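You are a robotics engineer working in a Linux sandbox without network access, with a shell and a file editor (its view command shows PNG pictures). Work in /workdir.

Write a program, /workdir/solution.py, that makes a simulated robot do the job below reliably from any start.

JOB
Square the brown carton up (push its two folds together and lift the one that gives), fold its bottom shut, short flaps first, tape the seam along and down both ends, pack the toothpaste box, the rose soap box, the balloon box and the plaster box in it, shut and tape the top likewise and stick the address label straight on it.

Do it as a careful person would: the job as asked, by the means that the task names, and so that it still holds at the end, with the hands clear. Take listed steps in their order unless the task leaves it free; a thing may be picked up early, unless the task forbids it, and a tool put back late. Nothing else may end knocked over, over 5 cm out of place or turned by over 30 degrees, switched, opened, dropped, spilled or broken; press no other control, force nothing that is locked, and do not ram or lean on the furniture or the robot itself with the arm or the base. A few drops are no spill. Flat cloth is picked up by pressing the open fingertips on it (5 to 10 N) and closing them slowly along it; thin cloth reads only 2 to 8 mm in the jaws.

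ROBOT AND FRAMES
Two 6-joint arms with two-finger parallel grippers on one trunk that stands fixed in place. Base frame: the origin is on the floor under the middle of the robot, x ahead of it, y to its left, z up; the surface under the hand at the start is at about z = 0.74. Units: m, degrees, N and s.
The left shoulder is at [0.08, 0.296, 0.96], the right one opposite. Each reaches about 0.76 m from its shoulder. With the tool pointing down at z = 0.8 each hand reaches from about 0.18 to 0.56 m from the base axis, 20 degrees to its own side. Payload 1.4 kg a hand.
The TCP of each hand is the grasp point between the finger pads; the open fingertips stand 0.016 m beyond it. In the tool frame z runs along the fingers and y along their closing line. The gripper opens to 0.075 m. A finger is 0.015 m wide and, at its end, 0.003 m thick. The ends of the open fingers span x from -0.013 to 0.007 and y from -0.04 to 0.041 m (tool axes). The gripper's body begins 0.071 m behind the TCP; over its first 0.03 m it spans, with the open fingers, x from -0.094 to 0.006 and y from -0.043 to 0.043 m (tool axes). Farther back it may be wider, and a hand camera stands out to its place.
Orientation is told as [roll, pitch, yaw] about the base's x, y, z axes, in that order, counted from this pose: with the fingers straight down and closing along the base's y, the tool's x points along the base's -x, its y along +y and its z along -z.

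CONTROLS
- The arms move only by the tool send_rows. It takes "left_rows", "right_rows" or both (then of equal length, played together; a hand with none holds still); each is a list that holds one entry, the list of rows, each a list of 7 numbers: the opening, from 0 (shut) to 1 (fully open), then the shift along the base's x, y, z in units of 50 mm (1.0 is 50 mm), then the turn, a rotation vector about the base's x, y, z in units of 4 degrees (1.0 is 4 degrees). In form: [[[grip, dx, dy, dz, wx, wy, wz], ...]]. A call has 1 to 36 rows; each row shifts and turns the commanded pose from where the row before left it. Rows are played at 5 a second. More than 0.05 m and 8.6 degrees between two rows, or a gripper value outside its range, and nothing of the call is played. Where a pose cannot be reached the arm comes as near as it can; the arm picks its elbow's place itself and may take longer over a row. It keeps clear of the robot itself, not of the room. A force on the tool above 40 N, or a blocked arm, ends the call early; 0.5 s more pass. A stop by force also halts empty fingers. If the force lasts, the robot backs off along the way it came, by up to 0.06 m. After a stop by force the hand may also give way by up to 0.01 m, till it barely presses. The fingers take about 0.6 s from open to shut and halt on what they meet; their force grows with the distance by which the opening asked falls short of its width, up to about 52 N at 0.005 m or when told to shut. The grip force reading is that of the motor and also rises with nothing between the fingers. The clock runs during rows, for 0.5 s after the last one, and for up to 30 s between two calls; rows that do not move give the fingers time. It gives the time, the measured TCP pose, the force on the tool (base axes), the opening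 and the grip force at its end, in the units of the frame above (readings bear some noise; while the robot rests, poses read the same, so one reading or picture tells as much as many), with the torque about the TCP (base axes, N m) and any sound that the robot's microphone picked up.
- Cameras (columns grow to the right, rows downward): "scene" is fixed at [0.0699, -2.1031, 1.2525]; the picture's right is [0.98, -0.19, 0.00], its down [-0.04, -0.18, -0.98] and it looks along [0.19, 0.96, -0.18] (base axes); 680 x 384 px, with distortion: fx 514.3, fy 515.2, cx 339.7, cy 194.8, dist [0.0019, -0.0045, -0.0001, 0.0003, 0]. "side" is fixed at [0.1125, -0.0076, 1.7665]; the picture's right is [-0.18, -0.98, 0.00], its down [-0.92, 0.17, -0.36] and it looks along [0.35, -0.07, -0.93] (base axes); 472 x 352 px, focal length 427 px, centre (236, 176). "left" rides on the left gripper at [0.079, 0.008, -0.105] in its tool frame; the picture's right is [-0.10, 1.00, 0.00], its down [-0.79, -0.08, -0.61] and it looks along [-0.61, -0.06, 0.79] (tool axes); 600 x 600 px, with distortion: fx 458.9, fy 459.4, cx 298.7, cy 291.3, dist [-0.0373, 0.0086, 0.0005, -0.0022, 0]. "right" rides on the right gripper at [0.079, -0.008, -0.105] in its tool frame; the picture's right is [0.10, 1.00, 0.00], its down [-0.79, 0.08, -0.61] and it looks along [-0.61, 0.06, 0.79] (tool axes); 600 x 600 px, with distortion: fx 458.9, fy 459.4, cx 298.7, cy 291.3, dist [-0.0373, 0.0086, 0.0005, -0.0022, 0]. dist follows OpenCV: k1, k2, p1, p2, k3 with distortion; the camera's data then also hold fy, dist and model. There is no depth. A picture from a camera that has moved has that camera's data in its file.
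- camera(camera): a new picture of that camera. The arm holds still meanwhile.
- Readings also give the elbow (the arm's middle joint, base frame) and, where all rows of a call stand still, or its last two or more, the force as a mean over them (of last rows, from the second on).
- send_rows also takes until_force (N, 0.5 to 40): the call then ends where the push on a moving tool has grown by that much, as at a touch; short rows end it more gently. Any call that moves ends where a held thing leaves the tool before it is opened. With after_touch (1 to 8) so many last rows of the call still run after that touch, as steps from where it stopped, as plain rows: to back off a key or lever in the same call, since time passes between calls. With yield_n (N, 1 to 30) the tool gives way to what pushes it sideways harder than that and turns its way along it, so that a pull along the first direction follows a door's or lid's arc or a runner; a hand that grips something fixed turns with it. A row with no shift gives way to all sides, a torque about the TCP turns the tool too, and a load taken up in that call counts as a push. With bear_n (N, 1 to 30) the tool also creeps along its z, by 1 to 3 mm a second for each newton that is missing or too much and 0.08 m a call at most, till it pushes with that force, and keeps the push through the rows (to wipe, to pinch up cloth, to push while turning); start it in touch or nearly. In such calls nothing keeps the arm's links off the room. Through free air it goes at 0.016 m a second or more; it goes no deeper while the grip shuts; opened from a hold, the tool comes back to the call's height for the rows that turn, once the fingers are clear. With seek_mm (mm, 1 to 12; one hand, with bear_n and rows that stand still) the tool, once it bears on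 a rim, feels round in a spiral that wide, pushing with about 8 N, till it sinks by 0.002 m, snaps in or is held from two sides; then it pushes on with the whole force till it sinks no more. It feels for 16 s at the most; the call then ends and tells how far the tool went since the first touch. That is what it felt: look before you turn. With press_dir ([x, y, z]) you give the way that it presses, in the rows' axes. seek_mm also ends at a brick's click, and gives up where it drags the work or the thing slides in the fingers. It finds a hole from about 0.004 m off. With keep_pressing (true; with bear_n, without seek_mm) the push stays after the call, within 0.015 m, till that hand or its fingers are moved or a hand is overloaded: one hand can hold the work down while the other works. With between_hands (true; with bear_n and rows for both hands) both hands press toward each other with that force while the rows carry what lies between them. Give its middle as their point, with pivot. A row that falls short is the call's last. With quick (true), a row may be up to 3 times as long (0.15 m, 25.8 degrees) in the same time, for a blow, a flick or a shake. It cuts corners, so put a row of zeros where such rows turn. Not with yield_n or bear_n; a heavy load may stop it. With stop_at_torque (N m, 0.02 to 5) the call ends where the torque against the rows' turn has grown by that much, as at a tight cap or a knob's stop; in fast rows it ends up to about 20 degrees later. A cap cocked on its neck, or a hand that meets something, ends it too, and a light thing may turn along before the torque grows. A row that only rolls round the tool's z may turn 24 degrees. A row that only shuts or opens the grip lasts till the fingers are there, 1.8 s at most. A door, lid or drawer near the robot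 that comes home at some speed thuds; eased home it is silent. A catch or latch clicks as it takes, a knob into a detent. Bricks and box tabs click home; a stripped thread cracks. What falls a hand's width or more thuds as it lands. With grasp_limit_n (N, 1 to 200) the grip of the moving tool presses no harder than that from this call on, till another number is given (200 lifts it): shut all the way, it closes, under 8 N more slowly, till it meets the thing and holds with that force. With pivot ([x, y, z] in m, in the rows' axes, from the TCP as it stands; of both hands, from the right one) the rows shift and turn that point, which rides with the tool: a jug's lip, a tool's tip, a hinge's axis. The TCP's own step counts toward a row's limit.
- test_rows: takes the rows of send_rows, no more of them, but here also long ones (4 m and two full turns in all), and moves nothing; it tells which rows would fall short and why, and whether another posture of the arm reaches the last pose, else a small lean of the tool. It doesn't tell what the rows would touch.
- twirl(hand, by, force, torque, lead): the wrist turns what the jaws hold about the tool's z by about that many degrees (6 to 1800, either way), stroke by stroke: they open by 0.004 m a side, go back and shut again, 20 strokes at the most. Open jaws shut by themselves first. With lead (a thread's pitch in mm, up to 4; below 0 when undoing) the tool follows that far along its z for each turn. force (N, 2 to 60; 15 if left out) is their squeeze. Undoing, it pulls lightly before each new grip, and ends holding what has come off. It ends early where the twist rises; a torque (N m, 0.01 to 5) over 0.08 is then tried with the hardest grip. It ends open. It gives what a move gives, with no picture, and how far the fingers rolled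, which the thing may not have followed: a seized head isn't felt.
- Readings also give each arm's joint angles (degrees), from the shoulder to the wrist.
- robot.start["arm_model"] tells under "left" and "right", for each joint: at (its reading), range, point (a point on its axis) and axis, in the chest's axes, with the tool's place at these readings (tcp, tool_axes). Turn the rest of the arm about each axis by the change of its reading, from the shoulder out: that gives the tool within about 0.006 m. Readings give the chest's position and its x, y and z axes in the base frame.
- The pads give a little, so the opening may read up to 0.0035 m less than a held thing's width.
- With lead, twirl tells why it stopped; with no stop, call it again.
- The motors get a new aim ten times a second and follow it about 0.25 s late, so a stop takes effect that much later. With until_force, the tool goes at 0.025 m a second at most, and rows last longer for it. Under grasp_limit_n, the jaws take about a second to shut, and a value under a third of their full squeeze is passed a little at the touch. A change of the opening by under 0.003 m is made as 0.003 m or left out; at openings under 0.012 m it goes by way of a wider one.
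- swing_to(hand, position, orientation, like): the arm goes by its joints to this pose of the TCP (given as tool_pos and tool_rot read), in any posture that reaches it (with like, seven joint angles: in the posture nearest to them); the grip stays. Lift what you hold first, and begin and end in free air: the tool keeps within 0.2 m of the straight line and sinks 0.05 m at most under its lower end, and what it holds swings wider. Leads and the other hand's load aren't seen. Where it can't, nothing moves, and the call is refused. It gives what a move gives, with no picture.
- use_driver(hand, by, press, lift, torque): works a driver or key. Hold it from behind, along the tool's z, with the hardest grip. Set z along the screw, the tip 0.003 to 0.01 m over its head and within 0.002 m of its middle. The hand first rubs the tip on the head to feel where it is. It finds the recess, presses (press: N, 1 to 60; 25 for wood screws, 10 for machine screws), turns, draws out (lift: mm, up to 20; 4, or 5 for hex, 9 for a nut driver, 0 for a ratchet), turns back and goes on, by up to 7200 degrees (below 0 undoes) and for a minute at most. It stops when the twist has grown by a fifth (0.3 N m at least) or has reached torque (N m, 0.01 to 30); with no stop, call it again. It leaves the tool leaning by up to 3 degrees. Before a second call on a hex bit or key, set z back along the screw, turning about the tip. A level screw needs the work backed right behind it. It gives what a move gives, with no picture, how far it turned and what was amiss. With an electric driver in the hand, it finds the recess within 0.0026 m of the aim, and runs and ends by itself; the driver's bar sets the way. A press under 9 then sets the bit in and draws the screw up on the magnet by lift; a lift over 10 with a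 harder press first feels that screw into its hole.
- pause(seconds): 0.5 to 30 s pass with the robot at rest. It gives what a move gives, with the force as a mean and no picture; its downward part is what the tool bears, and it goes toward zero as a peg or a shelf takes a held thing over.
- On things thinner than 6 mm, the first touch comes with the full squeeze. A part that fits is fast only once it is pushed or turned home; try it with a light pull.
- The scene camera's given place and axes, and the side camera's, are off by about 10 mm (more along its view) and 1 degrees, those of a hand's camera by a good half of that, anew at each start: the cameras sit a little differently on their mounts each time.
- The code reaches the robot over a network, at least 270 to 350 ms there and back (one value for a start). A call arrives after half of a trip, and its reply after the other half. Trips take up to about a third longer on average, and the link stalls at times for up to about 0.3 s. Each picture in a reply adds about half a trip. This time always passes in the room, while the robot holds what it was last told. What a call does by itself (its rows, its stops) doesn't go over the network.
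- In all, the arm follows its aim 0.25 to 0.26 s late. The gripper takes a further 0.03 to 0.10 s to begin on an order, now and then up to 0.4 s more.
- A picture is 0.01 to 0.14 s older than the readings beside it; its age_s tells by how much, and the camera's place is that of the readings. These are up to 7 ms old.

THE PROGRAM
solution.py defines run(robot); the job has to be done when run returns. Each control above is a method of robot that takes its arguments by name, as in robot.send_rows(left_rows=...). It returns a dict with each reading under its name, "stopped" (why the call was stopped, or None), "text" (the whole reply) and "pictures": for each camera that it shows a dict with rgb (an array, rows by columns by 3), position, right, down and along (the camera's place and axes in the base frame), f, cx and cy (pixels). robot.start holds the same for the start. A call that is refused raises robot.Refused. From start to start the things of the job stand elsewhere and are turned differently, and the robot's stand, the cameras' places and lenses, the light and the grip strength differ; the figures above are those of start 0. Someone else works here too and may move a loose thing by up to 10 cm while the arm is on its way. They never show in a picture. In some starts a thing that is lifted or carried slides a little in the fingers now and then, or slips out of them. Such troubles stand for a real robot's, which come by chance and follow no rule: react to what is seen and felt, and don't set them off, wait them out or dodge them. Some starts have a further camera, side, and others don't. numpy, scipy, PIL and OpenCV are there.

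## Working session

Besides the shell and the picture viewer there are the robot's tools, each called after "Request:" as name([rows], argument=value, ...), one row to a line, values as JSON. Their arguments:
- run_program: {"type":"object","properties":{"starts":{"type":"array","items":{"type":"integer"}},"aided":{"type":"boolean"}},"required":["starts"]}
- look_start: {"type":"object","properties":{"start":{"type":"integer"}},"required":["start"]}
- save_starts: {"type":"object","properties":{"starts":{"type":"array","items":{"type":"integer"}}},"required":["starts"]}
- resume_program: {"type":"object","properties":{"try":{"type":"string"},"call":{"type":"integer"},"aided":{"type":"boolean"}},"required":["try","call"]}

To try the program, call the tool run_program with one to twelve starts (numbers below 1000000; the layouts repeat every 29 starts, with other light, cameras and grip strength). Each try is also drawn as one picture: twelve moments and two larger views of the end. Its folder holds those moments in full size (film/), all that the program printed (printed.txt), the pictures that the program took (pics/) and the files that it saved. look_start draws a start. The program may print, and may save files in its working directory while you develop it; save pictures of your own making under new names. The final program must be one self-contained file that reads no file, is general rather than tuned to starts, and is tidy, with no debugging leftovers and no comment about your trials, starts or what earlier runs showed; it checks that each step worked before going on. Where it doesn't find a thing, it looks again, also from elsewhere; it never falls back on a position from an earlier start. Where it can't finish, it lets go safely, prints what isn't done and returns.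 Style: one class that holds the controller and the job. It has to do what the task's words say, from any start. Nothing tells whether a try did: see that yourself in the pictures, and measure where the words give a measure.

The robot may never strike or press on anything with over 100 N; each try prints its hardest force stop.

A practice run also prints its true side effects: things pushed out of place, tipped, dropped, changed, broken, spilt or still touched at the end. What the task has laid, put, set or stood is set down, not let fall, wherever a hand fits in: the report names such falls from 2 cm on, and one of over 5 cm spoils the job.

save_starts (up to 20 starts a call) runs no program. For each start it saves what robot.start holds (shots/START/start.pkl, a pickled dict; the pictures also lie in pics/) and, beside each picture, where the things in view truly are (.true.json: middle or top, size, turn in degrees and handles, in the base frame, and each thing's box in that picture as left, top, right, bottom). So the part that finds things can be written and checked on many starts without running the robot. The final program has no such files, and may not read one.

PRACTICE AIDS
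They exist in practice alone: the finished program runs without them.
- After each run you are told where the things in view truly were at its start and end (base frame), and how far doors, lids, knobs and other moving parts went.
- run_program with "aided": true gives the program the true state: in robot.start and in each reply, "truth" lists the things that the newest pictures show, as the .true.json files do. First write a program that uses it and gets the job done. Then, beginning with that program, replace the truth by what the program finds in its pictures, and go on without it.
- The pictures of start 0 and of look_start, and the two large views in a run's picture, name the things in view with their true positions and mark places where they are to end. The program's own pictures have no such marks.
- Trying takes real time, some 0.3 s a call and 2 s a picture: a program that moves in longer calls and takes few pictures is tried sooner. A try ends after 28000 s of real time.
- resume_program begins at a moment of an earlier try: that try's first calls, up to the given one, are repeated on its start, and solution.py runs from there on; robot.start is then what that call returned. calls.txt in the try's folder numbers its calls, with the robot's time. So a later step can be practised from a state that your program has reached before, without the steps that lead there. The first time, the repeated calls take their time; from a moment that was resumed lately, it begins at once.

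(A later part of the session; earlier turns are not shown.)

```bash
cd /workdir; python3 - <<'E'
import json
for i in [1,3,4]:
    T={}
    for c in ['side','left','right','scene']:
        try: d=json.load(open(f'shots/{i}/pics/000_{c}.true.json'))
        except: continue
        for t in d['things']: T.setdefault(t['name'],t)
    print(i)
    for k,t in T.items(): print('  ',{a:b for a,b in t.items() if a!='box'})
E
```

```text
1
   {'name': 'brown carton', 'centre': [0.516, 0.106, 0.742], 'size': [0.24, 0.101, 0.004], 'yaw': -81.0, 'tilt': 0, 'foot_top_z': [0.74, 0.743]}
   {'name': 'toothpaste box', 'centre': [0.383, 0.313, 0.756], 'size': [0.135, 0.038, 0.032], 'yaw': 67.0, 'tilt': 0, 'foot_top_z': [0.74, 0.772]}
   {'name': 'brown carton inside', 'top': [0.472, 0.099, 0.828], 'size': [0.228, 0.158], 'yaw': -81.0}
   {'name': 'rose soap box', 'centre': [0.494, 0.371, 0.755], 'size': [0.082, 0.054, 0.03], 'yaw': 114.0, 'tilt': 0, 'foot_top_z': [0.74, 0.77]}
   {'name': 'balloon box', 'centre': [0.538, 0.529, 0.758], 'size': [0.072, 0.048, 0.036], 'yaw': -38.0, 'tilt': 0, 'foot_top_z': [0.74, 0.776]}
   {'name': 'plaster box', 'centre': [0.38, -0.24, 0.753], 'size': [0.078, 0.05, 0.026], 'yaw': -81.0, 'tilt': 0, 'foot_top_z': [0.74, 0.766]}
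   {'name': 'address label', 'centre': [0.617, 0.338, 0.815], 'size': [0.076, 0.114, 0.0], 'yaw': -95.0, 'tilt': 0, 'foot_top_z': [0.814, 0.816]}
   {'name': 'brown carton back bottom flap', 'centre': [0.449, -0.076, 0.752], 'handles': [[0.42, -0.12, 0.752]], 'moves': 'turns', 'axis': [0.15, -0.99, 0.0], 'pivot': [0.492, -0.07, 0.752], 'now': 0.0, 'shut_open': [90.0, 0.0]}
   {'name': 'brown carton front bottom flap', 'centre': [0.423, 0.092, 0.742], 'handles': [[0.383, 0.125, 0.742]], 'moves': 'turns', 'axis': [-0.15, 0.99, 0.0], 'pivot': [0.466, 0.098, 0.742], 'now': 0.0, 'shut_open': [90.0, 0.0]}
   {'name': 'brown carton right bottom flap', 'centre': [0.458, -0.111, 0.745], 'handles': [[0.419, -0.089, 0.744]], 'moves': 'turns', 'axis': [-0.15, 0.99, -0.03], 'pivot': [0.501, -0.104, 0.745], 'now': -0.0, 'shut_open': [90.0, 0.0]}
   {'name': 'brown carton left bottom flap', 'centre': [0.422, 0.127, 0.749], 'handles': [[0.391, 0.095, 0.75]], 'moves': 'turns', 'axis': [0.15, -0.99, 0.03], 'pivot': [0.464, 0.133, 0.749], 'now': 0.0, 'shut_open': [90.0, 0.0]}
   {'name': 'brown carton back wall', 'centre': [0.542, -0.062, 0.752], 'moves': 'turns', 'axis': [-0.99, -0.15, 0.0], 'pivot': [0.56, -0.181, 0.75], 'now': 178.0, 'shut_open': [90.0, 0.0]}
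   {'name': 'brown carton right wall', 'centre': [0.547, -0.097, 0.745], 'moves': 'turns', 'axis': [-0.99, -0.15, 0.0], 'pivot': [0.534, -0.013, 0.743], 'now': 2.0, 'shut_open': [90.0, 0.0]}
   {'name': 'brown carton left wall', 'centre': [0.511, 0.14, 0.749], 'moves': 'turns', 'axis': [-0.99, -0.15, 0.0], 'pivot': [0.523, 0.056, 0.75], 'now': 2.0, 'shut_open': [90.0, 0.0]}
   {'name': 'brown carton back top flap', 'centre': [0.634, -0.048, 0.752], 'handles': [[0.669, -0.043, 0.752]], 'moves': 'turns', 'axis': [-0.15, 0.99, 0.0], 'pivot': [0.592, -0.054, 0.752], 'now': 0.0, 'shut_open': [90.0, 0.0]}
   {'name': 'brown carton right top flap', 'centre': [0.636, -0.083, 0.745], 'handles': [[0.67, -0.078, 0.745]], 'moves': 'turns', 'axis': [0.15, -0.99, 0.03], 'pivot': [0.593, -0.09, 0.745], 'now': -0.0, 'shut_open': [90.0, 0.0]}
3
   {'name': 'toothpaste box', 'centre': [0.31, 0.191, 0.756], 'size': [0.135, 0.038, 0.032], 'yaw': 104.0, 'tilt': 0, 'foot_top_z': [0.74, 0.772]}
   {'name': 'brown carton inside', 'top': [0.405, -0.005, 0.828], 'size': [0.228, 0.158], 'yaw': -90.0}
   {'name': 'rose soap box', 'centre': [0.419, 0.245, 0.755], 'size': [0.082, 0.054, 0.03], 'yaw': 168.0, 'tilt': 0, 'foot_top_z': [0.74, 0.77]}
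   {'name': 'balloon box', 'centre': [0.351, 0.367, 0.758], 'size': [0.072, 0.048, 0.036], 'yaw': 138.0, 'tilt': 0, 'foot_top_z': [0.74, 0.776]}
   {'name': 'plaster box', 'centre': [0.335, -0.37, 0.753], 'size': [0.078, 0.05, 0.026], 'yaw': -93.0, 'tilt': 0, 'foot_top_z': [0.74, 0.766]}
   {'name': 'address label', 'centre': [0.535, 0.24, 0.815], 'size': [0.076, 0.114, 0.0], 'yaw': -90.0, 'tilt': 0, 'foot_top_z': [0.814, 0.816]}
   {'name': 'blue tape gun', 'centre': [0.484, -0.441, 0.769], 'size': [0.307, 0.125, 0.058], 'yaw': 10.0, 'tilt': 0, 'foot_top_z': [0.74, 0.798], 'handles': [[0.395, -0.474, 0.769]]}
   {'name': 'brown carton right bottom flap', 'centre': [0.36, -0.21, 0.745], 'handles': [[0.325, -0.183, 0.744]], 'moves': 'turns', 'axis': [0.0, 1.0, -0.03], 'pivot': [0.403, -0.21, 0.745], 'now': -0.0, 'shut_open': [90.0, 0.0]}
   {'name': 'brown carton back bottom flap', 'centre': [0.356, -0.175, 0.752], 'handles': [[0.321, -0.214, 0.752]], 'moves': 'turns', 'axis': [0.0, -1.0, 0.0], 'pivot': [0.399, -0.175, 0.752], 'now': 0.0, 'shut_open': [90.0, 0.0]}
   {'name': 'brown carton right wall', 'centre': [0.45, -0.21, 0.745], 'moves': 'turns', 'axis': [-1.0, 0.0, 0.0], 'pivot': [0.45, -0.125, 0.743], 'now': 2.0, 'shut_open': [90.0, 0.0]}
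   {'name': 'brown carton back wall', 'centre': [0.45, -0.175, 0.752], 'moves': 'turns', 'axis': [-1.0, 0.0, 0.0], 'pivot': [0.45, -0.295, 0.75], 'now': 178.0, 'shut_open': [90.0, 0.0]}
   {'name': 'brown carton right top flap', 'centre': [0.54, -0.21, 0.745], 'handles': [[0.575, -0.21, 0.745]], 'moves': 'turns', 'axis': [0.0, -1.0, 0.03], 'pivot': [0.497, -0.21, 0.745], 'now': -0.0, 'shut_open': [90.0, 0.0]}
   {'name': 'brown carton back top flap', 'centre': [0.544, -0.175, 0.752], 'handles': [[0.579, -0.175, 0.752]], 'moves': 'turns', 'axis': [0.0, 1.0, 0.0], 'pivot': [0.501, -0.175, 0.752], 'now': 0.0, 'shut_open': [90.0, 0.0]}
4
   {'name': 'brown carton', 'centre': [0.394, 0.038, 0.742], 'size': [0.24, 0.101, 0.004], 'yaw': -64.0, 'tilt': 0, 'foot_top_z': [0.74, 0.743]}
   {'name': 'toothpaste box', 'centre': [0.337, 0.421, 0.756], 'size': [0.135, 0.038, 0.032], 'yaw': -96.0, 'tilt': 0, 'foot_top_z': [0.74, 0.772]}
   {'name': 'brown carton inside', 'top': [0.354, 0.019, 0.828], 'size': [0.228, 0.158], 'yaw': -64.0}
   {'name': 'rose soap box', 'centre': [0.345, 0.218, 0.755], 'size': [0.082, 0.054, 0.03], 'yaw': 1.0, 'tilt': 0, 'foot_top_z': [0.74, 0.77]}
   {'name': 'balloon box', 'centre': [0.452, 0.486, 0.758], 'size': [0.072, 0.048, 0.036], 'yaw': 155.0, 'tilt': 0, 'foot_top_z': [0.74, 0.776]}
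   {'name': 'plaster box', 'centre': [0.321, -0.291, 0.753], 'size': [0.078, 0.05, 0.026], 'yaw': -101.0, 'tilt': 0, 'foot_top_z': [0.74, 0.766]}
   {'name': 'address label', 'centre': [0.483, 0.313, 0.815], 'size': [0.076, 0.114, 0.0], 'yaw': -83.0, 'tilt': 0, 'foot_top_z': [0.814, 0.816]}
   {'name': 'brown carton left bottom flap', 'centre': [0.298, 0.03, 0.749], 'handles': [[0.279, -0.01, 0.75]], 'moves': 'turns', 'axis': [0.44, -0.9, 0.03], 'pivot': [0.336, 0.049, 0.749], 'now': 0.0, 'shut_open': [90.0, 0.0]}
   {'name': 'brown carton front bottom flap', 'centre': [0.31, -0.003, 0.742], 'handles': [[0.261, 0.016, 0.742]], 'moves': 'turns', 'axis': [-0.44, 0.9, 0.0], 'pivot': [0.349, 0.016, 0.742], 'now': 0.0, 'shut_open': [90.0, 0.0]}
   {'name': 'brown carton left wall', 'centre': [0.378, 0.07, 0.749], 'moves': 'turns', 'axis': [-0.9, -0.44, 0.0], 'pivot': [0.416, -0.006, 0.75], 'now': 2.0, 'shut_open': [90.0, 0.0]}
   {'name': 'brown carton back bottom flap', 'centre': [0.385, -0.156, 0.752], 'handles': [[0.371, -0.206, 0.752]], 'moves': 'turns', 'axis': [0.44, -0.9, 0.0], 'pivot': [0.424, -0.136, 0.752], 'now': 0.0, 'shut_open': [90.0, 0.0]}
   {'name': 'brown carton right bottom flap', 'centre': [0.404, -0.185, 0.745], 'handles': [[0.361, -0.176, 0.744]], 'moves': 'turns', 'axis': [-0.44, 0.9, -0.03], 'pivot': [0.443, -0.166, 0.745], 'now': -0.0, 'shut_open': [90.0, 0.0]}
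   {'name': 'brown carton back wall', 'centre': [0.469, -0.114, 0.752], 'moves': 'turns', 'axis': [-0.9, -0.44, 0.0], 'pivot': [0.522, -0.222, 0.75], 'now': 178.0, 'shut_open': [90.0, 0.0]}
   {'name': 'brown carton left top flap', 'centre': [0.459, 0.11, 0.749], 'handles': [[0.49, 0.125, 0.749]], 'moves': 'turns', 'axis': [-0.44, 0.9, -0.03], 'pivot': [0.42, 0.091, 0.749], 'now': 0.0, 'shut_open': [90.0, 0.0]}
   {'name': 'brown carton front top flap', 'centre': [0.478, 0.08, 0.742], 'handles': [[0.509, 0.095, 0.742]], 'moves': 'turns', 'axis': [0.44, -0.9, 0.0], 'pivot': [0.439, 0.061, 0.742], 'now': 0.0, 'shut_open': [90.0, 0.0]}
   {'name': 'brown carton back top flap', 'centre': [0.553, -0.072, 0.752], 'handles': [[0.584, -0.057, 0.752]], 'moves': 'turns', 'axis': [-0.44, 0.9, 0.0], 'pivot': [0.515, -0.092, 0.752], 'now': 0.0, 'shut_open': [90.0, 0.0]}
```

```bash
cd /workdir; cat > tmp/tab.py <<'E'
import json,pickle
for i in range(32):
    T={}
    for c in ['side','left','right','scene']:
        try: d=json.load(open(f'shots/{i}/pics/000_{c}.true.json'))
        except: continue
        for t in d['things']: T.setdefault(t['name'],t)
    s=pickle.load(open(f'shots/{i}/start.pkl','rb'))
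    def f(n):
        t=T.get(n)
        if not t: return '      none        '
        p=t.get('centre',t.get('top'))
        return '%.3f %6.3f %4.0f'%(*p[:2],t['yaw'])
    g=T.get('blue tape gun')
    print('%2d'%i,'C',f('brown carton inside'),T['brown carton inside']['size'],'%.3f'%T['brown carton inside']['top'][2],'G',f('blue tape gun'),'L',f('address label'),'T',f('toothpaste box'),'S',f('rose soap box'),'B',f('balloon box'),'P',f('plaster box'), len(s['pictures'].keys()), s['chest position'])
E
python3 tmp/tab.py
```

```text
 0 C 0.457  0.021  -89 [0.228, 0.158] 0.828 G 0.468 -0.483  -14 L 0.596  0.236  -59 T 0.342  0.232  -73 S 0.446  0.235 -101 B 0.357  0.373 -102 P 0.464 -0.362  -76 4 [0.0002, 0.0, 0.96]
 1 C 0.472  0.099  -81 [0.228, 0.158] 0.828 G       none         L 0.617  0.338  -95 T 0.383  0.313   67 S 0.494  0.371  114 B 0.538  0.529  -38 P 0.380 -0.240  -81 4 [0.0001, 0.0001, 0.9601]
 2 C 0.466  0.114  -91 [0.228, 0.158] 0.828 G       none         L 0.713  0.321  -80 T 0.421  0.342   71 S 0.598  0.325  151 B 0.571  0.468   32 P 0.428 -0.280 -104 4 [0.0, 0.0, 0.9599]
 3 C 0.405 -0.005  -90 [0.228, 0.158] 0.828 G 0.484 -0.441   10 L 0.535  0.240  -90 T 0.310  0.191  104 S 0.419  0.245  168 B 0.351  0.367  138 P 0.335 -0.370  -93 4 [-0.0002, -0.0, 0.9601]
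 4 C 0.354  0.019  -64 [0.228, 0.158] 0.828 G       none         L 0.483  0.313  -83 T 0.337  0.421  -96 S 0.345  0.218    1 B 0.452  0.486  155 P 0.321 -0.291 -101 4 [-0.0001, -0.0002, 0.96]
 5 C 0.362  0.165 -103 [0.228, 0.158] 0.828 G 0.431 -0.262   -3 L 0.523  0.413  -62 T 0.286  0.405  -92 S 0.376  0.393  177 B 0.361  0.525  101 P 0.300 -0.200  -98 4 [0.0001, 0.0, 0.96]
 6 C 0.405  0.145  -90 [0.228, 0.158] 0.828 G       none         L 0.535  0.390  -90 T 0.296  0.422   78 S 0.410  0.345  -93 B 0.415  0.499   -8 P 0.335 -0.220  -93 4 [-0.0001, 0.0001, 0.9601]
 7 C 0.458  0.107 -113 [0.228, 0.158] 0.828 G       none         L 0.465  0.331  -98 T 0.356  0.324 -120 S 0.399  0.479  108 B 0.550  0.483  -98 P 0.330 -0.270  -87 4 [-0.0002, 0.0001, 0.9599]
 8 C 0.400  0.011  -82 [0.228, 0.158] 0.828 G 0.550 -0.422   10 L 0.648  0.271  -83 T 0.446  0.279  -99 S 0.543  0.250 -103 B 0.565  0.457  -58 P 0.425 -0.320  -87 4 [-0.0001, -0.0002, 0.9601]
 9 C 0.391  0.033  -76 [0.228, 0.158] 0.828 G       none         L 0.603  0.273  -94 T 0.382  0.448   45 S 0.476  0.243 -157 B 0.502  0.429  176 P 0.443 -0.361  -83 4 [0.0001, 0.0002, 0.9601]
10 C 0.438  0.144  -85 [0.228, 0.158] 0.828 G       none         L 0.651  0.356  -95 T 0.410  0.369  103 S 0.519  0.344  -51 B 0.436  0.506  -56 P 0.471 -0.193  -78 4 [0.0001, 0.0001, 0.9601]
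11 C 0.428  0.143  -72 [0.228, 0.158] 0.828 G       none         L 0.694  0.359 -114 T 0.441  0.538 -126 S 0.527  0.372  -98 B 0.685  0.500   23 P 0.529 -0.199 -103 4 [-0.0, 0.0001, 0.9599]
12 C 0.439  0.001  -73 [0.228, 0.158] 0.828 G       none         L 0.586  0.280 -104 T 0.404  0.384  -63 S 0.416  0.255  -99 B 0.322  0.194  -31 P 0.380 -0.291  -79 4 [0.0, 0.0, 0.9599]
13 C 0.378 -0.037  -73 [0.228, 0.158] 0.828 G       none         L 0.605  0.196 -119 T 0.369  0.267    5 S 0.380  0.180 -104 B 0.411  0.372   79 P 0.323 -0.380  -73 4 [0.0001, -0.0001, 0.9599]
14 C 0.401  0.120  -95 [0.228, 0.158] 0.828 G       none         L 0.490  0.421  -97 T 0.283  0.354  -90 S 0.363  0.302 -176 B 0.361  0.451   78 P 0.328 -0.231  -86 4 [0.0001, 0.0001, 0.9601]
15 C 0.392  0.087  -92 [0.228, 0.158] 0.828 G       none         L 0.577  0.325  -71 T 0.370  0.298  -88 S 0.462  0.295  -83 B 0.615  0.505 -173 P 0.400 -0.263  -94 4 [-0.0001, 0.0, 0.96]
16 C 0.419 -0.064  -78 [0.228, 0.158] 0.828 G       none         L 0.498  0.211  -77 T 0.290  0.231 -101 S 0.281  0.093 -126 B 0.396  0.215    3 P 0.312 -0.293  -99 4 [0.0, -0.0002, 0.9599]
17 C 0.413 -0.020 -106 [0.228, 0.158] 0.828 G       none         L 0.526  0.276  -82 T 0.317  0.279 -104 S 0.414  0.171   90 B 0.426  0.287  -98 P 0.377 -0.353 -103 4 [-0.0001, 0.0, 0.96]
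18 C 0.483  0.112 -111 [0.228, 0.158] 0.828 G       none         L 0.623  0.345  -94 T 0.377  0.254 -104 S 0.471  0.326  -89 B 0.426  0.517 -173 P 0.366 -0.268  -85 4 [0.0, 0.0001, 0.9602]
19 C 0.427 -0.018  -70 [0.228, 0.158] 0.828 G       none         L 0.651  0.255 -116 T 0.395  0.281   82 S 0.488  0.216  -89 B 0.496  0.380   58 P 0.404 -0.343  -90 4 [-0.0001, -0.0, 0.96]
20 C 0.477  0.078  -96 [0.228, 0.158] 0.828 G       none         L 0.555  0.299  -56 T 0.453  0.426  -92 S 0.356  0.263  -94 B 0.352  0.421  -65 P 0.323 -0.295 -102 4 [0.0, -0.0002, 0.96]
21 C 0.416  0.146  -87 [0.228, 0.158] 0.828 G       none         L 0.520  0.413 -124 T 0.317  0.370  -83 S 0.399  0.378  -96 B 0.403  0.576 -132 P 0.342 -0.210  -98 4 [-0.0001, 0.0001, 0.9601]
22 C 0.455 -0.005  -90 [0.228, 0.158] 0.828 G       none         L 0.585  0.240  -90 T 0.582  0.357  169 S 0.357  0.295   70 B 0.464  0.255  122 P 0.385 -0.370  -93 4 [-0.0001, -0.0001, 0.96]
23 C 0.474  0.136  -95 [0.228, 0.158] 0.828 G       none         L 0.643  0.371  -83 T 0.374  0.433  -86 S 0.498  0.342  143 B 0.504  0.460 -116 P 0.394 -0.240  -64 4 [-0.0, -0.0001, 0.96]
24 C 0.457 -0.038  -70 [0.228, 0.158] 0.828 G       none         L 0.600  0.203  -58 T 0.392  0.373 -101 S 0.427  0.182  -45 B 0.504  0.385   14 P 0.389 -0.332  -61 4 [-0.0002, -0.0001, 0.9599]
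25 C 0.405  0.145  -90 [0.228, 0.158] 0.828 G 0.484 -0.291   10 L 0.535  0.390  -90 T 0.327  0.349  -66 S 0.440  0.387  163 B 0.442  0.481   78 P 0.335 -0.220  -93 4 [0.0, 0.0001, 0.9598]
26 C 0.476 -0.012  -97 [0.228, 0.158] 0.828 G       none         L 0.585  0.240  -90 T 0.380  0.240  -87 S 0.459  0.203   80 B 0.520  0.356   16 P 0.385 -0.370  -93 4 [-0.0, 0.0, 0.9601]
27 C 0.457  0.014  -87 [0.228, 0.158] 0.828 G       none         L 0.644  0.261  -73 T 0.413  0.241  -98 S 0.487  0.258   96 B 0.518  0.399  -23 P 0.422 -0.319  -76 4 [-0.0, -0.0, 0.9601]
28 C 0.475  0.177  -87 [0.228, 0.158] 0.828 G       none         L 0.674  0.392 -124 T 0.421  0.396  -83 S 0.528  0.432   -9 B 0.438  0.533 -107 P 0.424 -0.157  -97 4 [-0.0, 0.0, 0.96]
29 C 0.457  0.021  -89 [0.228, 0.158] 0.828 G       none         L 0.596  0.235  -59 T 0.342  0.232  -73 S 0.446  0.234 -101 B 0.358  0.373 -102 P 0.464 -0.362  -76 4 [-0.0, -0.0001, 0.9599]
30 C 0.472  0.099  -81 [0.228, 0.158] 0.828 G       none         L 0.617  0.338  -95 T 0.383  0.313   67 S 0.494  0.371  114 B 0.538  0.529  -38 P 0.380 -0.240  -81 4 [-0.0001, 0.0001, 0.9599]
31 C 0.466  0.114  -91 [0.228, 0.158] 0.828 G       none         L 0.713  0.321  -80 T 0.421  0.342   71 S 0.598  0.325  151 B 0.571  0.468   32 P 0.428 -0.280 -104 4 [-0.0, 0.0001, 0.9601]
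```

```bash
cd /workdir
cat > solution.py <<'E'
import numpy as np
from scipy.spatial.transform import Rotation as Rot
from PIL import Image
R0=np.diag([-1.,1,-1])
def rot(r,p,y): return Rot.from_euler('xyz',[r,p,y],degrees=True).as_matrix()@R0
class C:
    def __init__(s,robot):
        s.r=robot; s.last=robot.start; s.n=0
        s.cmd={h:s.pose(h) for h in ('left','right')}
    def pose(s,h): return np.array(s.last[h+'_tool_pos']), rot(*s.last[h+'_tool_rot'])
    def move(s,h,p,rpy,g=1.0,show=False):
        p0,Ra=s.cmd[h]; Rb=rot(*rpy); p=np.array(p,float)
        w=Rot.from_matrix(Rb@Ra.T).as_rotvec(degrees=True); d=p-p0
        n=int(max(1,np.ceil(np.linalg.norm(d)/0.03),np.ceil(np.linalg.norm(w)/8)))
        rows=[[g,*(d/n/0.05),*(w/n/4)]]*n
        rep=s.r.send_rows(**{h+'_rows':[rows]}); s.last=rep; s.cmd[h]=(p,Rb)
        if show: print(rep['text']); print(rep.keys(), rep['pictures'].keys())
        q,Rq=s.pose(h)
        print(h,'cmd',p,rpy,'err mm',np.round((q-p)*1000,1),'deg',np.round(Rot.from_matrix(Rq@Rb.T).as_rotvec(degrees=True),1),rep['stopped'],'F',rep[h+'_force'],rep[h+'_joint angles'],rep['clock'])
    def pic(s,c,show=False):
        rep=s.r.camera(camera=c)
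        if show: print(rep['text']); print(rep.keys()); print(rep.get('truth'))
def run(robot):
    c=C(robot)
    c.move('left',[0.45,0.05,1.0],[0,-35,-10],show=True); c.pic('left',True)
    c.move('left',[0.58,0.03,0.98],[0,-45,-10]); c.pic('left')
    c.move('left',[0.58,-0.10,0.98],[0,-45,-15]); c.pic('left')
    c.move('left',[0.58,-0.05,0.90],[0,-45,-15]); c.pic('left')
    c.move('left',[0.50,0.20,0.95],[0,-20,10]); c.pic('left')
    c.move('left',[0.50,0.18,0.85],[0,-50,30]); c.pic('left')
    c.move('left',[0.48,0.17,0.81],[0,-70,30]); c.pic('left')
    c.move('left',[0.45,0.25,0.95],[0,-20,0])
    c.move('right',[0.42,-0.48,0.95],[0,0,0]); c.pic('right')
    c.move('right',[0.52,-0.48,0.88],[0,0,0]); c.pic('right')
    c.move('right',[0.52,-0.38,0.86],[0,-30,-80]); c.pic('right')
    c.move('right',[0.43,-0.38,0.84],[0,-40,-80]); c.pic('right')
    c.move('right',[0.43,-0.48,0.95],[0,0,0])
    c.move('right',[0.43,-0.58,0.87],[0,-20,70]); c.pic('right')
    c.pic('scene'); c.pic('side')
E
```

```text
(no output)
```

Request:
run_program(starts=[0], aided=true)

```text
start 0: the program ran to its end; ended at 36 s after 28 calls; force stops 1, the hardest at 40 N; side effects: none; picture: runs/003_start0/film.png
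truly, at the start (base frame, m): brown carton middle [0.502, 0.022, 0.742], turned -89.0 degrees; toothpaste box middle [0.342, 0.232, 0.756], turned -73.0 degrees; brown carton inside top [0.457, 0.021, 0.828], turned -89.0 degrees; rose soap box middle [0.446, 0.235, 0.755], turned -101.0 degrees; balloon box middle [0.357, 0.373, 0.758], turned -102.0 degrees; plaster box middle [0.464, -0.362, 0.753], turned -76.0 degrees; address label middle [0.596, 0.236, 0.815], turned -59.0 degrees; blue tape gun middle [0.468, -0.483, 0.769], turned -14.0 degrees; brown carton left bottom flap middle [0.411, 0.055, 0.749], turned to 0.0 degrees (shut 90.0, open 0.0); brown carton right bottom flap middle [0.416, -0.185, 0.745], turned to -0.0 degrees (shut 90.0, open 0.0); brown carton back bottom flap middle [0.412, -0.15, 0.752], turned to 0.0 degrees (shut 90.0, open 0.0); brown carton front bottom flap middle [0.408, 0.02, 0.742], turned to 0.0 degrees (shut 90.0, open 0.0); brown carton left wall middle [0.501, 0.057, 0.749], turned to 2.0 degrees (shut 90.0, open 0.0); label feeder middle [0.619, 0.249, 0.777], turned -59.0 degrees; brown carton back wall middle [0.505, -0.148, 0.752], turned to 178.0 degrees (shut 90.0, open 0.0); brown carton left top flap middle [0.591, 0.059, 0.749], turned to 0.0 degrees (shut 90.0, open 0.0)
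truly, at the end (base frame, m): toothpaste box middle [0.342, 0.232, 0.756], turned -73.0 degrees; brown carton inside top [0.457, 0.021, 0.828], turned -89.0 degrees; rose soap box middle [0.446, 0.235, 0.755], turned -101.0 degrees; balloon box middle [0.357, 0.373, 0.758], turned -102.0 degrees; plaster box middle [0.464, -0.362, 0.753], turned -76.0 degrees; address label middle [0.596, 0.236, 0.815], turned -59.0 degrees; blue tape gun middle [0.468, -0.483, 0.769], turned -14.0 degrees; label feeder middle [0.619, 0.249, 0.777], turned -59.0 degrees; brown carton left wall middle [0.501, 0.057, 0.749], turned to 2.0 degrees (shut 90.0, open 0.0); brown carton left bottom flap middle [0.411, 0.055, 0.749], turned to 0.0 degrees (shut 90.0, open 0.0); brown carton left top flap middle [0.591, 0.059, 0.749], turned to 0.0 degrees (shut 90.0, open 0.0); brown carton front bottom flap middle [0.408, 0.02, 0.742], turned to 0.0 degrees (shut 90.0, open 0.0); brown carton front top flap middle [0.595, 0.024, 0.742], turned to 0.0 degrees (shut 90.0, open 0.0); brown carton right bottom flap middle [0.416, -0.185, 0.745], turned to -0.0 degrees (shut 90.0, open 0.0); white paper ream middle [0.835, 0.33, 0.766], turned -92.0 degrees; brown carton right wall middle [0.506, -0.183, 0.745], turned to 2.0 degrees (shut 90.0, open 0.0)
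truly, parts that move: brown carton left bottom flap turns from 90 (shut) to 0 (open) degrees: 0 at the start, 0 to 0 on the way, 0 at the end; brown carton right bottom flap turns from 90 (shut) to 0 (open) degrees: -0 at the start, -0 to -0 on the way, -0 at the end; brown carton back bottom flap turns from 90 (shut) to 0 (open) degrees: 0 at the start, 0 to 0 on the way, 0 at the end; brown carton front bottom flap turns from 90 (shut) to 0 (open) degrees: 0 at the start, 0 to 0 on the way, 0 at the end; brown carton left wall turns from 90 (shut) to 0 (open) degrees: 2 at the start, 2 to 2 on the way, 2 at the end; brown carton back wall turns from 90 (shut) to 0 (open) degrees: 178 at the start, 178 to 178 on the way, 178 at the end; brown carton left top flap turns from 90 (shut) to 0 (open) degrees: 0 at the start, 0 to 0 on the way, 0 at the end; brown carton front top flap turns from 90 (shut) to 0 (open) degrees: 0 at the start, 0 to 0 on the way, 0 at the end
58, 0.744]], 'moves': 'turns', 'axis': [-0.02, 1.0, -0.03], 'pivot': [0.46, -0.184, 0.745], 'now': -0.0, 'shut_open': [90.0, 0.0]}, {'name': 'label feeder', 'centre': [0.619, 0.249, 0.777], 'size': [0.12, 0.118, 0.075], 'yaw': -59.0, 'tilt': 0, 'foot_top_z': [0.74, 0.815]}]
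left cmd [0.58 0.03 0.98] [0, -45, -10] err mm [-0.8  0.   0.7] deg [-0.1  0.1  0.5] None F [-2.4, 2.0, -1.1] [30.4, 44.0, 0.0, 52.1, 41.0, 104.4, 15.2] 4.6
left cmd [ 0.58 -0.1   0.98] [0, -45, -15] err mm [-1.3 66.5  0.5] deg [-0.2 -0.4  2.6] None F [-1.0, 1.4, 0.1] [36.0, 61.9, 0.0, 18.9, 56.3, 106.5, 17.1] 6.5
left cmd [ 0.58 -0.05  0.9 ] [0, -45, -15] err mm [-1.9 66.9 -2.2] deg [ 0.1 -0.   2.6] None F [2.3, -0.9, 0.1] [31.4, 45.7, 0.0, 68.1, 22.8, 103.4, 13.6] 8.7
left cmd [0.5  0.2  0.95] [0, -20, 10] err mm [-0.9 66.7 -0.6] deg [1.3 0.2 2.3] None F [-1.7, 0.5, -0.7] [5.4, 29.5, 0.0, 74.0, 57.6, 97.2, 16.3] 11.7
left cmd [0.5  0.18 0.85] [0, -50, 30] err mm [-0.7 67.3  0.3] deg [-0.1 -0.3  2.3] None F [-0.4, 0.8, 0.2] [16.5, 23.2, 0.0, 118.2, 0.0, 125.1, 36.3] 14.1
left cmd [0.48 0.17 0.81] [0, -70, 30] err mm [ 4.2 67.1  6.7] deg [-2.4  1.9  1.6] stopped in row 3 (left hand): the force on the tool passed its limit at 40 N (the readings are from after the stop); the commanded pose is now the measured one F [0.3, 0.3, 2.2] [23.3, 30.6, 0.0, 134.7, -39.2, 138.6, 29.8] 16.2
left cmd [0.45 0.25 0.95] [0, -20, 0] err mm [ 2.5 68.   5.2] deg [0.9 3.2 2. ] None F [-2.1, -1.1, -0.5] [-2.2, 20.7, 0.0, 85.1, 57.4, 90.9, -0.5] 19.0
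right cmd [ 0.42 -0.48  0.95] [0, 0, 0] err mm [ 0.4 -0.7  0.5] deg [-0.3 -0.2  0.1] None F [-3.3, 0.6, -1.0] [-24.0, 40.5, 0.0, 56.5, 82.8, 90.2, -24.1] 20.9
right cmd [ 0.52 -0.48  0.88] [0, 0, 0] err mm [-47.4  -0.3  32.3] deg [-0.3 -0.1 -0. ] None F [-4.5, 2.4, -0.4] [-21.5, 57.6, 0.0, 34.5, 87.7, 90.2, -21.5] 22.7
right cmd [ 0.52 -0.38  0.86] [0, -30, -80] err mm [-46.4   1.1  31.8] deg [-0.2 -0.3  0.2] None F [0.4, -0.2, 1.0] [-4.8, 29.4, 0.0, 87.9, 53.8, 119.0, 72.8] 26.2
right cmd [ 0.43 -0.38  0.84] [0, -40, -80] err mm [-47.8   0.5  31.5] deg [-0.   0.1  0.2] None F [1.8, -0.3, 0.9] [-1.4, 11.9, 0.0, 119.7, 38.8, 129.0, 75.0] 28.3
right cmd [ 0.43 -0.48  0.95] [0, 0, 0] err mm [-47.7   0.6  31.7] deg [-0.2 -0.2 -0.4] None F [0.3, 0.5, -0.7] [-26.1, 31.3, 0.0, 64.1, 84.3, 90.1, -25.7] 31.9
right cmd [ 0.43 -0.58  0.87] [0, -20, 70] err mm [-48.2   1.   32.2] deg [-0.2 -0.1 -0.1] None F [-2.6, 2.5, -1.0] [-42.9, 40.0, 0.0, 67.4, 80.5, 71.6, -114.1] 34.7
```

```bash
cd /workdir; ls runs/003_start0 runs/003_start0/pics; cut -c1-400 runs/003_start0/printed.txt | head -60; cat runs/003_start0/calls.txt | cut -c1-300 | head -12
```

```text
runs/003_start0:
calls.txt
film
film.png
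pics
printed.txt
solution.py

runs/003_start0/pics:
000_left.json
000_left.png
000_right.json
000_right.png
000_scene.json
000_scene.png
000_side.json
000_side.png
002_left.json
002_left.png
004_left.json
004_left.png
007_left.json
007_left.png
009_left.json
009_left.png
012_left.json
012_left.png
014_left.json
014_left.png
016_left.json
016_left.png
020_right.json
020_right.png
022_right.json
022_right.png
025_right.json
025_right.png
027_right.json
027_right.png
031_right.json
031_right.png
032_scene.json
032_scene.png
033_side.json
033_side.png
clock: 2.3
left_tool_pos: [0.4498, 0.0505, 1.0001]
left_tool_rot: [-0.1, -34.7, -9.6]
left_force: [-2.1, 1.4, -0.6]
left_wrist_torque: [0.02, 0.03, 0.01]
left_gripper_width: 0.0749
left_finger_force: 0.1
left_joint angles: [35.8, 22.1, 0.0, 77.1, 49.0, 104.4, 22.0]
left_elbow: [0.1572, 0.2299, 1.2051]
right_tool_pos: [0.2834, -0.4264, 0.955]
right_tool_rot: [-0.6, 0.1, -0.3]
right_force: [-0.1, -0.8, 0.2]
right_wrist_torque: [0.02, -0.02, -0.03]
right_gripper_width: 0.0749
right_finger_force: 0.0
right_joint angles: [-25.0, 5.3, 0.0, 104.7, 69.8, 90.6, -24.7]
right_elbow: [0.1001, -0.3192, 1.223]
left joints allow a turn about the tool's z of: [140.0, -90.0]
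chest position: [0.0002, 0.0, 0.96]
chest axes: [[1.0, 0.0, 0.0], [0.0, 1.0, 0.0], [0.0, 0.0, 1.0]]
dict_keys(['stopped', 'text', 'clock', 'left_tool_pos', 'left_tool_rot', 'left_force', 'left_wrist_torque', 'left_gripper_width', 'left_finger_force', 'left_joint angles', 'left_elbow', 'right_tool_pos', 'right_tool_rot', 'right_force', 'right_wrist_torque', 'right_gripper_width', 'right_finger_force', 'right_joint angles', 'right_elbow', "left joints allow a turn about the tool's z of", 'chest po
left cmd [0.45 0.05 1.  ] [0, -35, -10] err mm [-0.2  0.5  0.1] deg [-0.   0.3  0.3] None F [-2.1, 1.4, -0.6] [35.8, 22.1, 0.0, 77.1, 49.0, 104.4, 22.0] 2.3
taken
dict_keys(['stopped', 'text', 'taken', 'truth', 'pictures'])
[{'name': 'toothpaste box', 'centre': [0.342, 0.232, 0.756], 'size': [0.135, 0.038, 0.032], 'yaw': -73.0, 'tilt': 0, 'foot_top_z': [0.74, 0.772]}, {'name': 'brown carton inside', 'top': [0.457, 0.021, 0.828], 'size': [0.228, 0.158], 'yaw': -89.0}, {'name': 'rose soap box', 'centre': [0.446, 0.235, 0.755], 'size': [0.082, 0.054, 0.03], 'yaw': -101.0, 'tilt': 0, 'foot_top_z': [0.74, 0.77]}, {'name':
left cmd [0.58 0.03 0.98] [0, -45, -10] err mm [-0.8  0.   0.7] deg [-0.1  0.1  0.5] None F [-2.4, 2.0, -1.1] [30.4, 44.0, 0.0, 52.1, 41.0, 104.4, 15.2] 4.6
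left cmd [ 0.58 -0.1   0.98] [0, -45, -15] err mm [-1.3 66.5  0.5] deg [-0.2 -0.4  2.6] None F [-1.0, 1.4, 0.1] [36.0, 61.9, 0.0, 18.9, 56.3, 106.5, 17.1] 6.5
left cmd [ 0.58 -0.05  0.9 ] [0, -45, -15] err mm [-1.9 66.9 -2.2] deg [ 0.1 -0.   2.6] None F [2.3, -0.9, 0.1] [31.4, 45.7, 0.0, 68.1, 22.8, 103.4, 13.6] 8.7
left cmd [0.5  0.2  0.95] [0, -20, 10] err mm [-0.9 66.7 -0.6] deg [1.3 0.2 2.3] None F [-1.7, 0.5, -0.7] [5.4, 29.5, 0.0, 74.0, 57.6, 97.2, 16.3] 11.7
left cmd [0.5  0.18 0.85] [0, -50, 30] err mm [-0.7 67.3  0.3] deg [-0.1 -0.3  2.3] None F [-0.4, 0.8, 0.2] [16.5, 23.2, 0.0, 118.2, 0.0, 125.1, 36.3] 14.1
left cmd [0.48 0.17 0.81] [0, -70, 30] err mm [ 4.2 67.1  6.7] deg [-2.4  1.9  1.6] stopped in row 3 (left hand): the force on the tool passed its limit at 40 N (the readings are from after the stop); the commanded pose is now the measured one F [0.3, 0.3, 2.2] [23.3, 30.6, 0.0, 134.7, -39.2, 138.6, 29.8] 16.2
left cmd [0.45 0.25 0.95] [0, -20, 0] err mm [ 2.5 68.   5.2] deg [0.9 3.2 2. ] None F [-2.1, -1.1, -0.5] [-2.2, 20.7, 0.0, 85.1, 57.4, 90.9, -0.5] 19.0
right cmd [ 0.42 -0.48  0.95] [0, 0, 0] err mm [ 0.4 -0.7  0.5] deg [-0.3 -0.2  0.1] None F [-3.3, 0.6, -1.0] [-24.0, 40.5, 0.0, 56.5, 82.8, 90.2, -24.1] 20.9
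right cmd [ 0.52 -0.48  0.88] [0, 0, 0] err mm [-47.4  -0.3  32.3] deg [-0.3 -0.1 -0. ] None F [-4.5, 2.4, -0.4] [-21.5, 57.6, 0.0, 34.5, 87.7, 90.2, -21.5] 22.7
right cmd [ 0.52 -0.38  0.86] [0, -30, -80] err mm [-46.4   1.1  31.8] deg [-0.2 -0.3  0.2] None F [0.4, -0.2, 1.0] [-4.8, 29.4, 0.0, 87.9, 53.8, 119.0, 72.8] 26.2
right cmd [ 0.43 -0.38  0.84] [0, -40, -80] err mm [-47.8   0.5  31.5] deg [-0.   0.1  0.2] None F [1.8, -0.3, 0.9] [-1.4, 11.9, 0.0, 119.7, 38.8, 129.0, 75.0] 28.3
right cmd [ 0.43 -0.48  0.95] [0, 0, 0] err mm [-47.7   0.6  31.7] deg [-0.2 -0.2 -0.4] None F [0.3, 0.5, -0.7] [-26.1, 31.3, 0.0, 64.1, 84.3, 90.1, -25.7] 31.9
right cmd [ 0.43 -0.58  0.87] [0, -20, 70] err mm [-48.2   1.   32.2] deg [-0.2 -0.1 -0.1] None F [-2.6, 2.5, -1.0] [-42.9, 40.0, 0.0, 67.4, 80.5, 71.6, -114.1] 34.7
1 2.3 s send_rows
2 2.6 s camera
3 4.6 s send_rows
4 5.0 s camera
5 6.5 s send_rows
6 6.9 s camera
7 8.7 s send_rows
8 9.0 s camera
9 11.7 s send_rows
10 12.0 s camera
11 14.1 s send_rows
12 14.4 s camera
```

View /workdir/runs/003_start0/film.png

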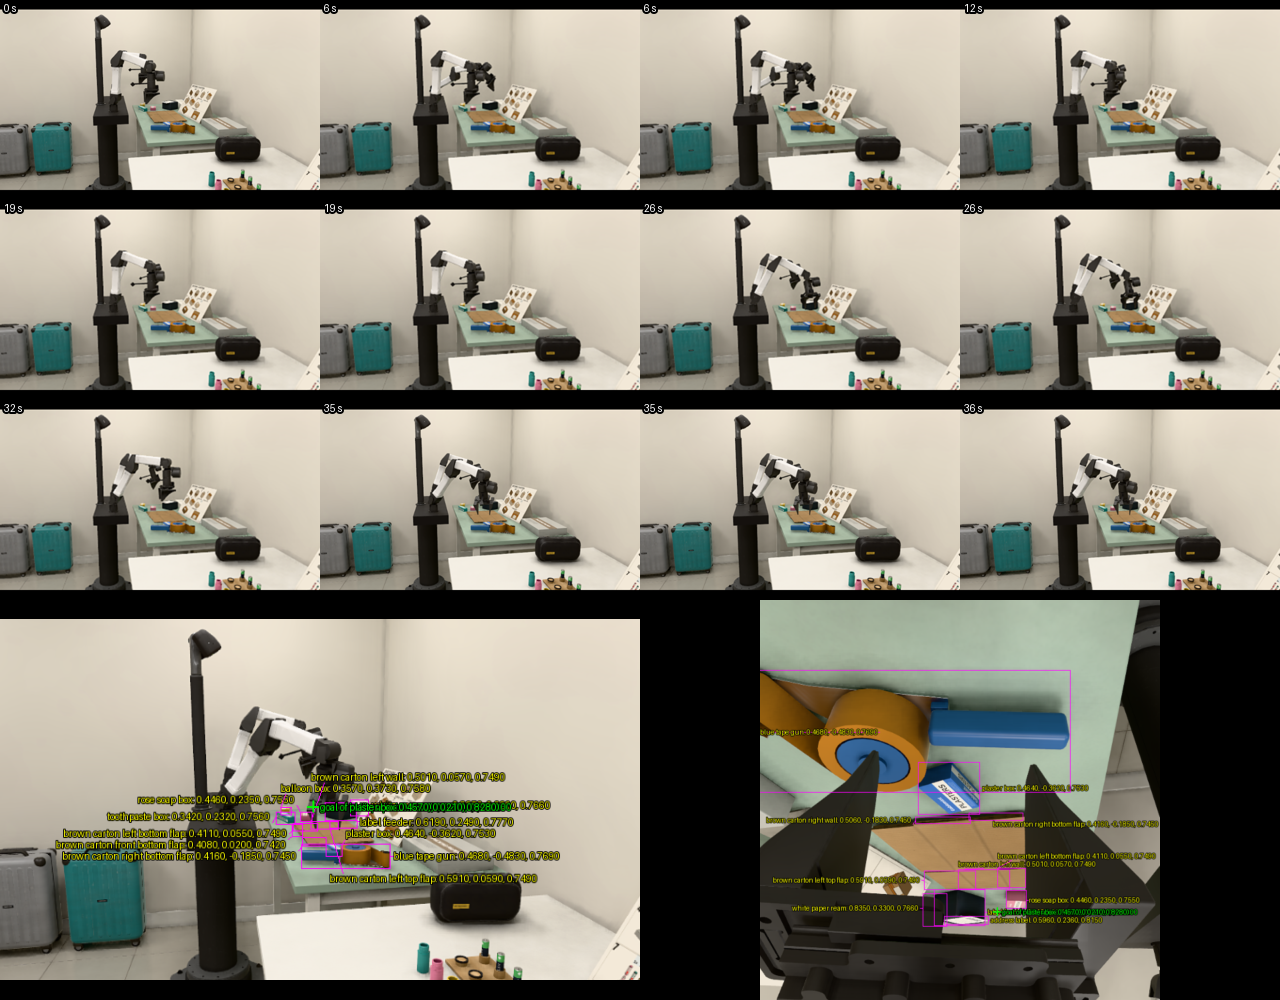

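```bash
cd /workdir; cat > mont.py <<'E'
#!/usr/bin/env python3
# usage: mont.py cols size files...  (hand pictures are turned by 180 deg) -> tmp/m.png
import sys
from PIL import Image, ImageDraw
cols=int(sys.argv[1]); size=int(sys.argv[2]); fs=sys.argv[3:]
ims=[]
for f in fs:
    im=Image.open(f).convert('RGB')
    b=f.split('/')[-1]
    if ('_left' in b or '_right' in b) and im.size[0]==im.size[1]: im=im.rotate(180)
    k=size/im.size[0]; im=im.resize((size,int(im.size[1]*k)),Image.LANCZOS)
    ImageDraw.Draw(im).text((3,3),b,fill=(255,0,0)); ims.append(im)
rows=[ims[i:i+cols] for i in range(0,len(ims),cols)]
W=Image.new('RGB',(size*cols,sum(max(i.size[1] for i in r) for r in rows))); y=0
for r in rows:
    for j,im in enumerate(r): W.paste(im,(j*size,y))
    y+=max(i.size[1] for i in r)
W.save('/workdir/tmp/m.png')
E
chmod +x mont.py; P=runs/003_start0/pics; ./mont.py 3 600 $P/004_left.png $P/007_left.png $P/009_left.png $P/012_left.png $P/014_left.png $P/016_left.png; cp tmp/m.png tmp/a.png; ./mont.py 3 600 $P/020_right.png $P/022_right.png $P/025_right.png $P/027_right.png $P/031_right.png $P/033_side.png
```

```text
(no output)
```

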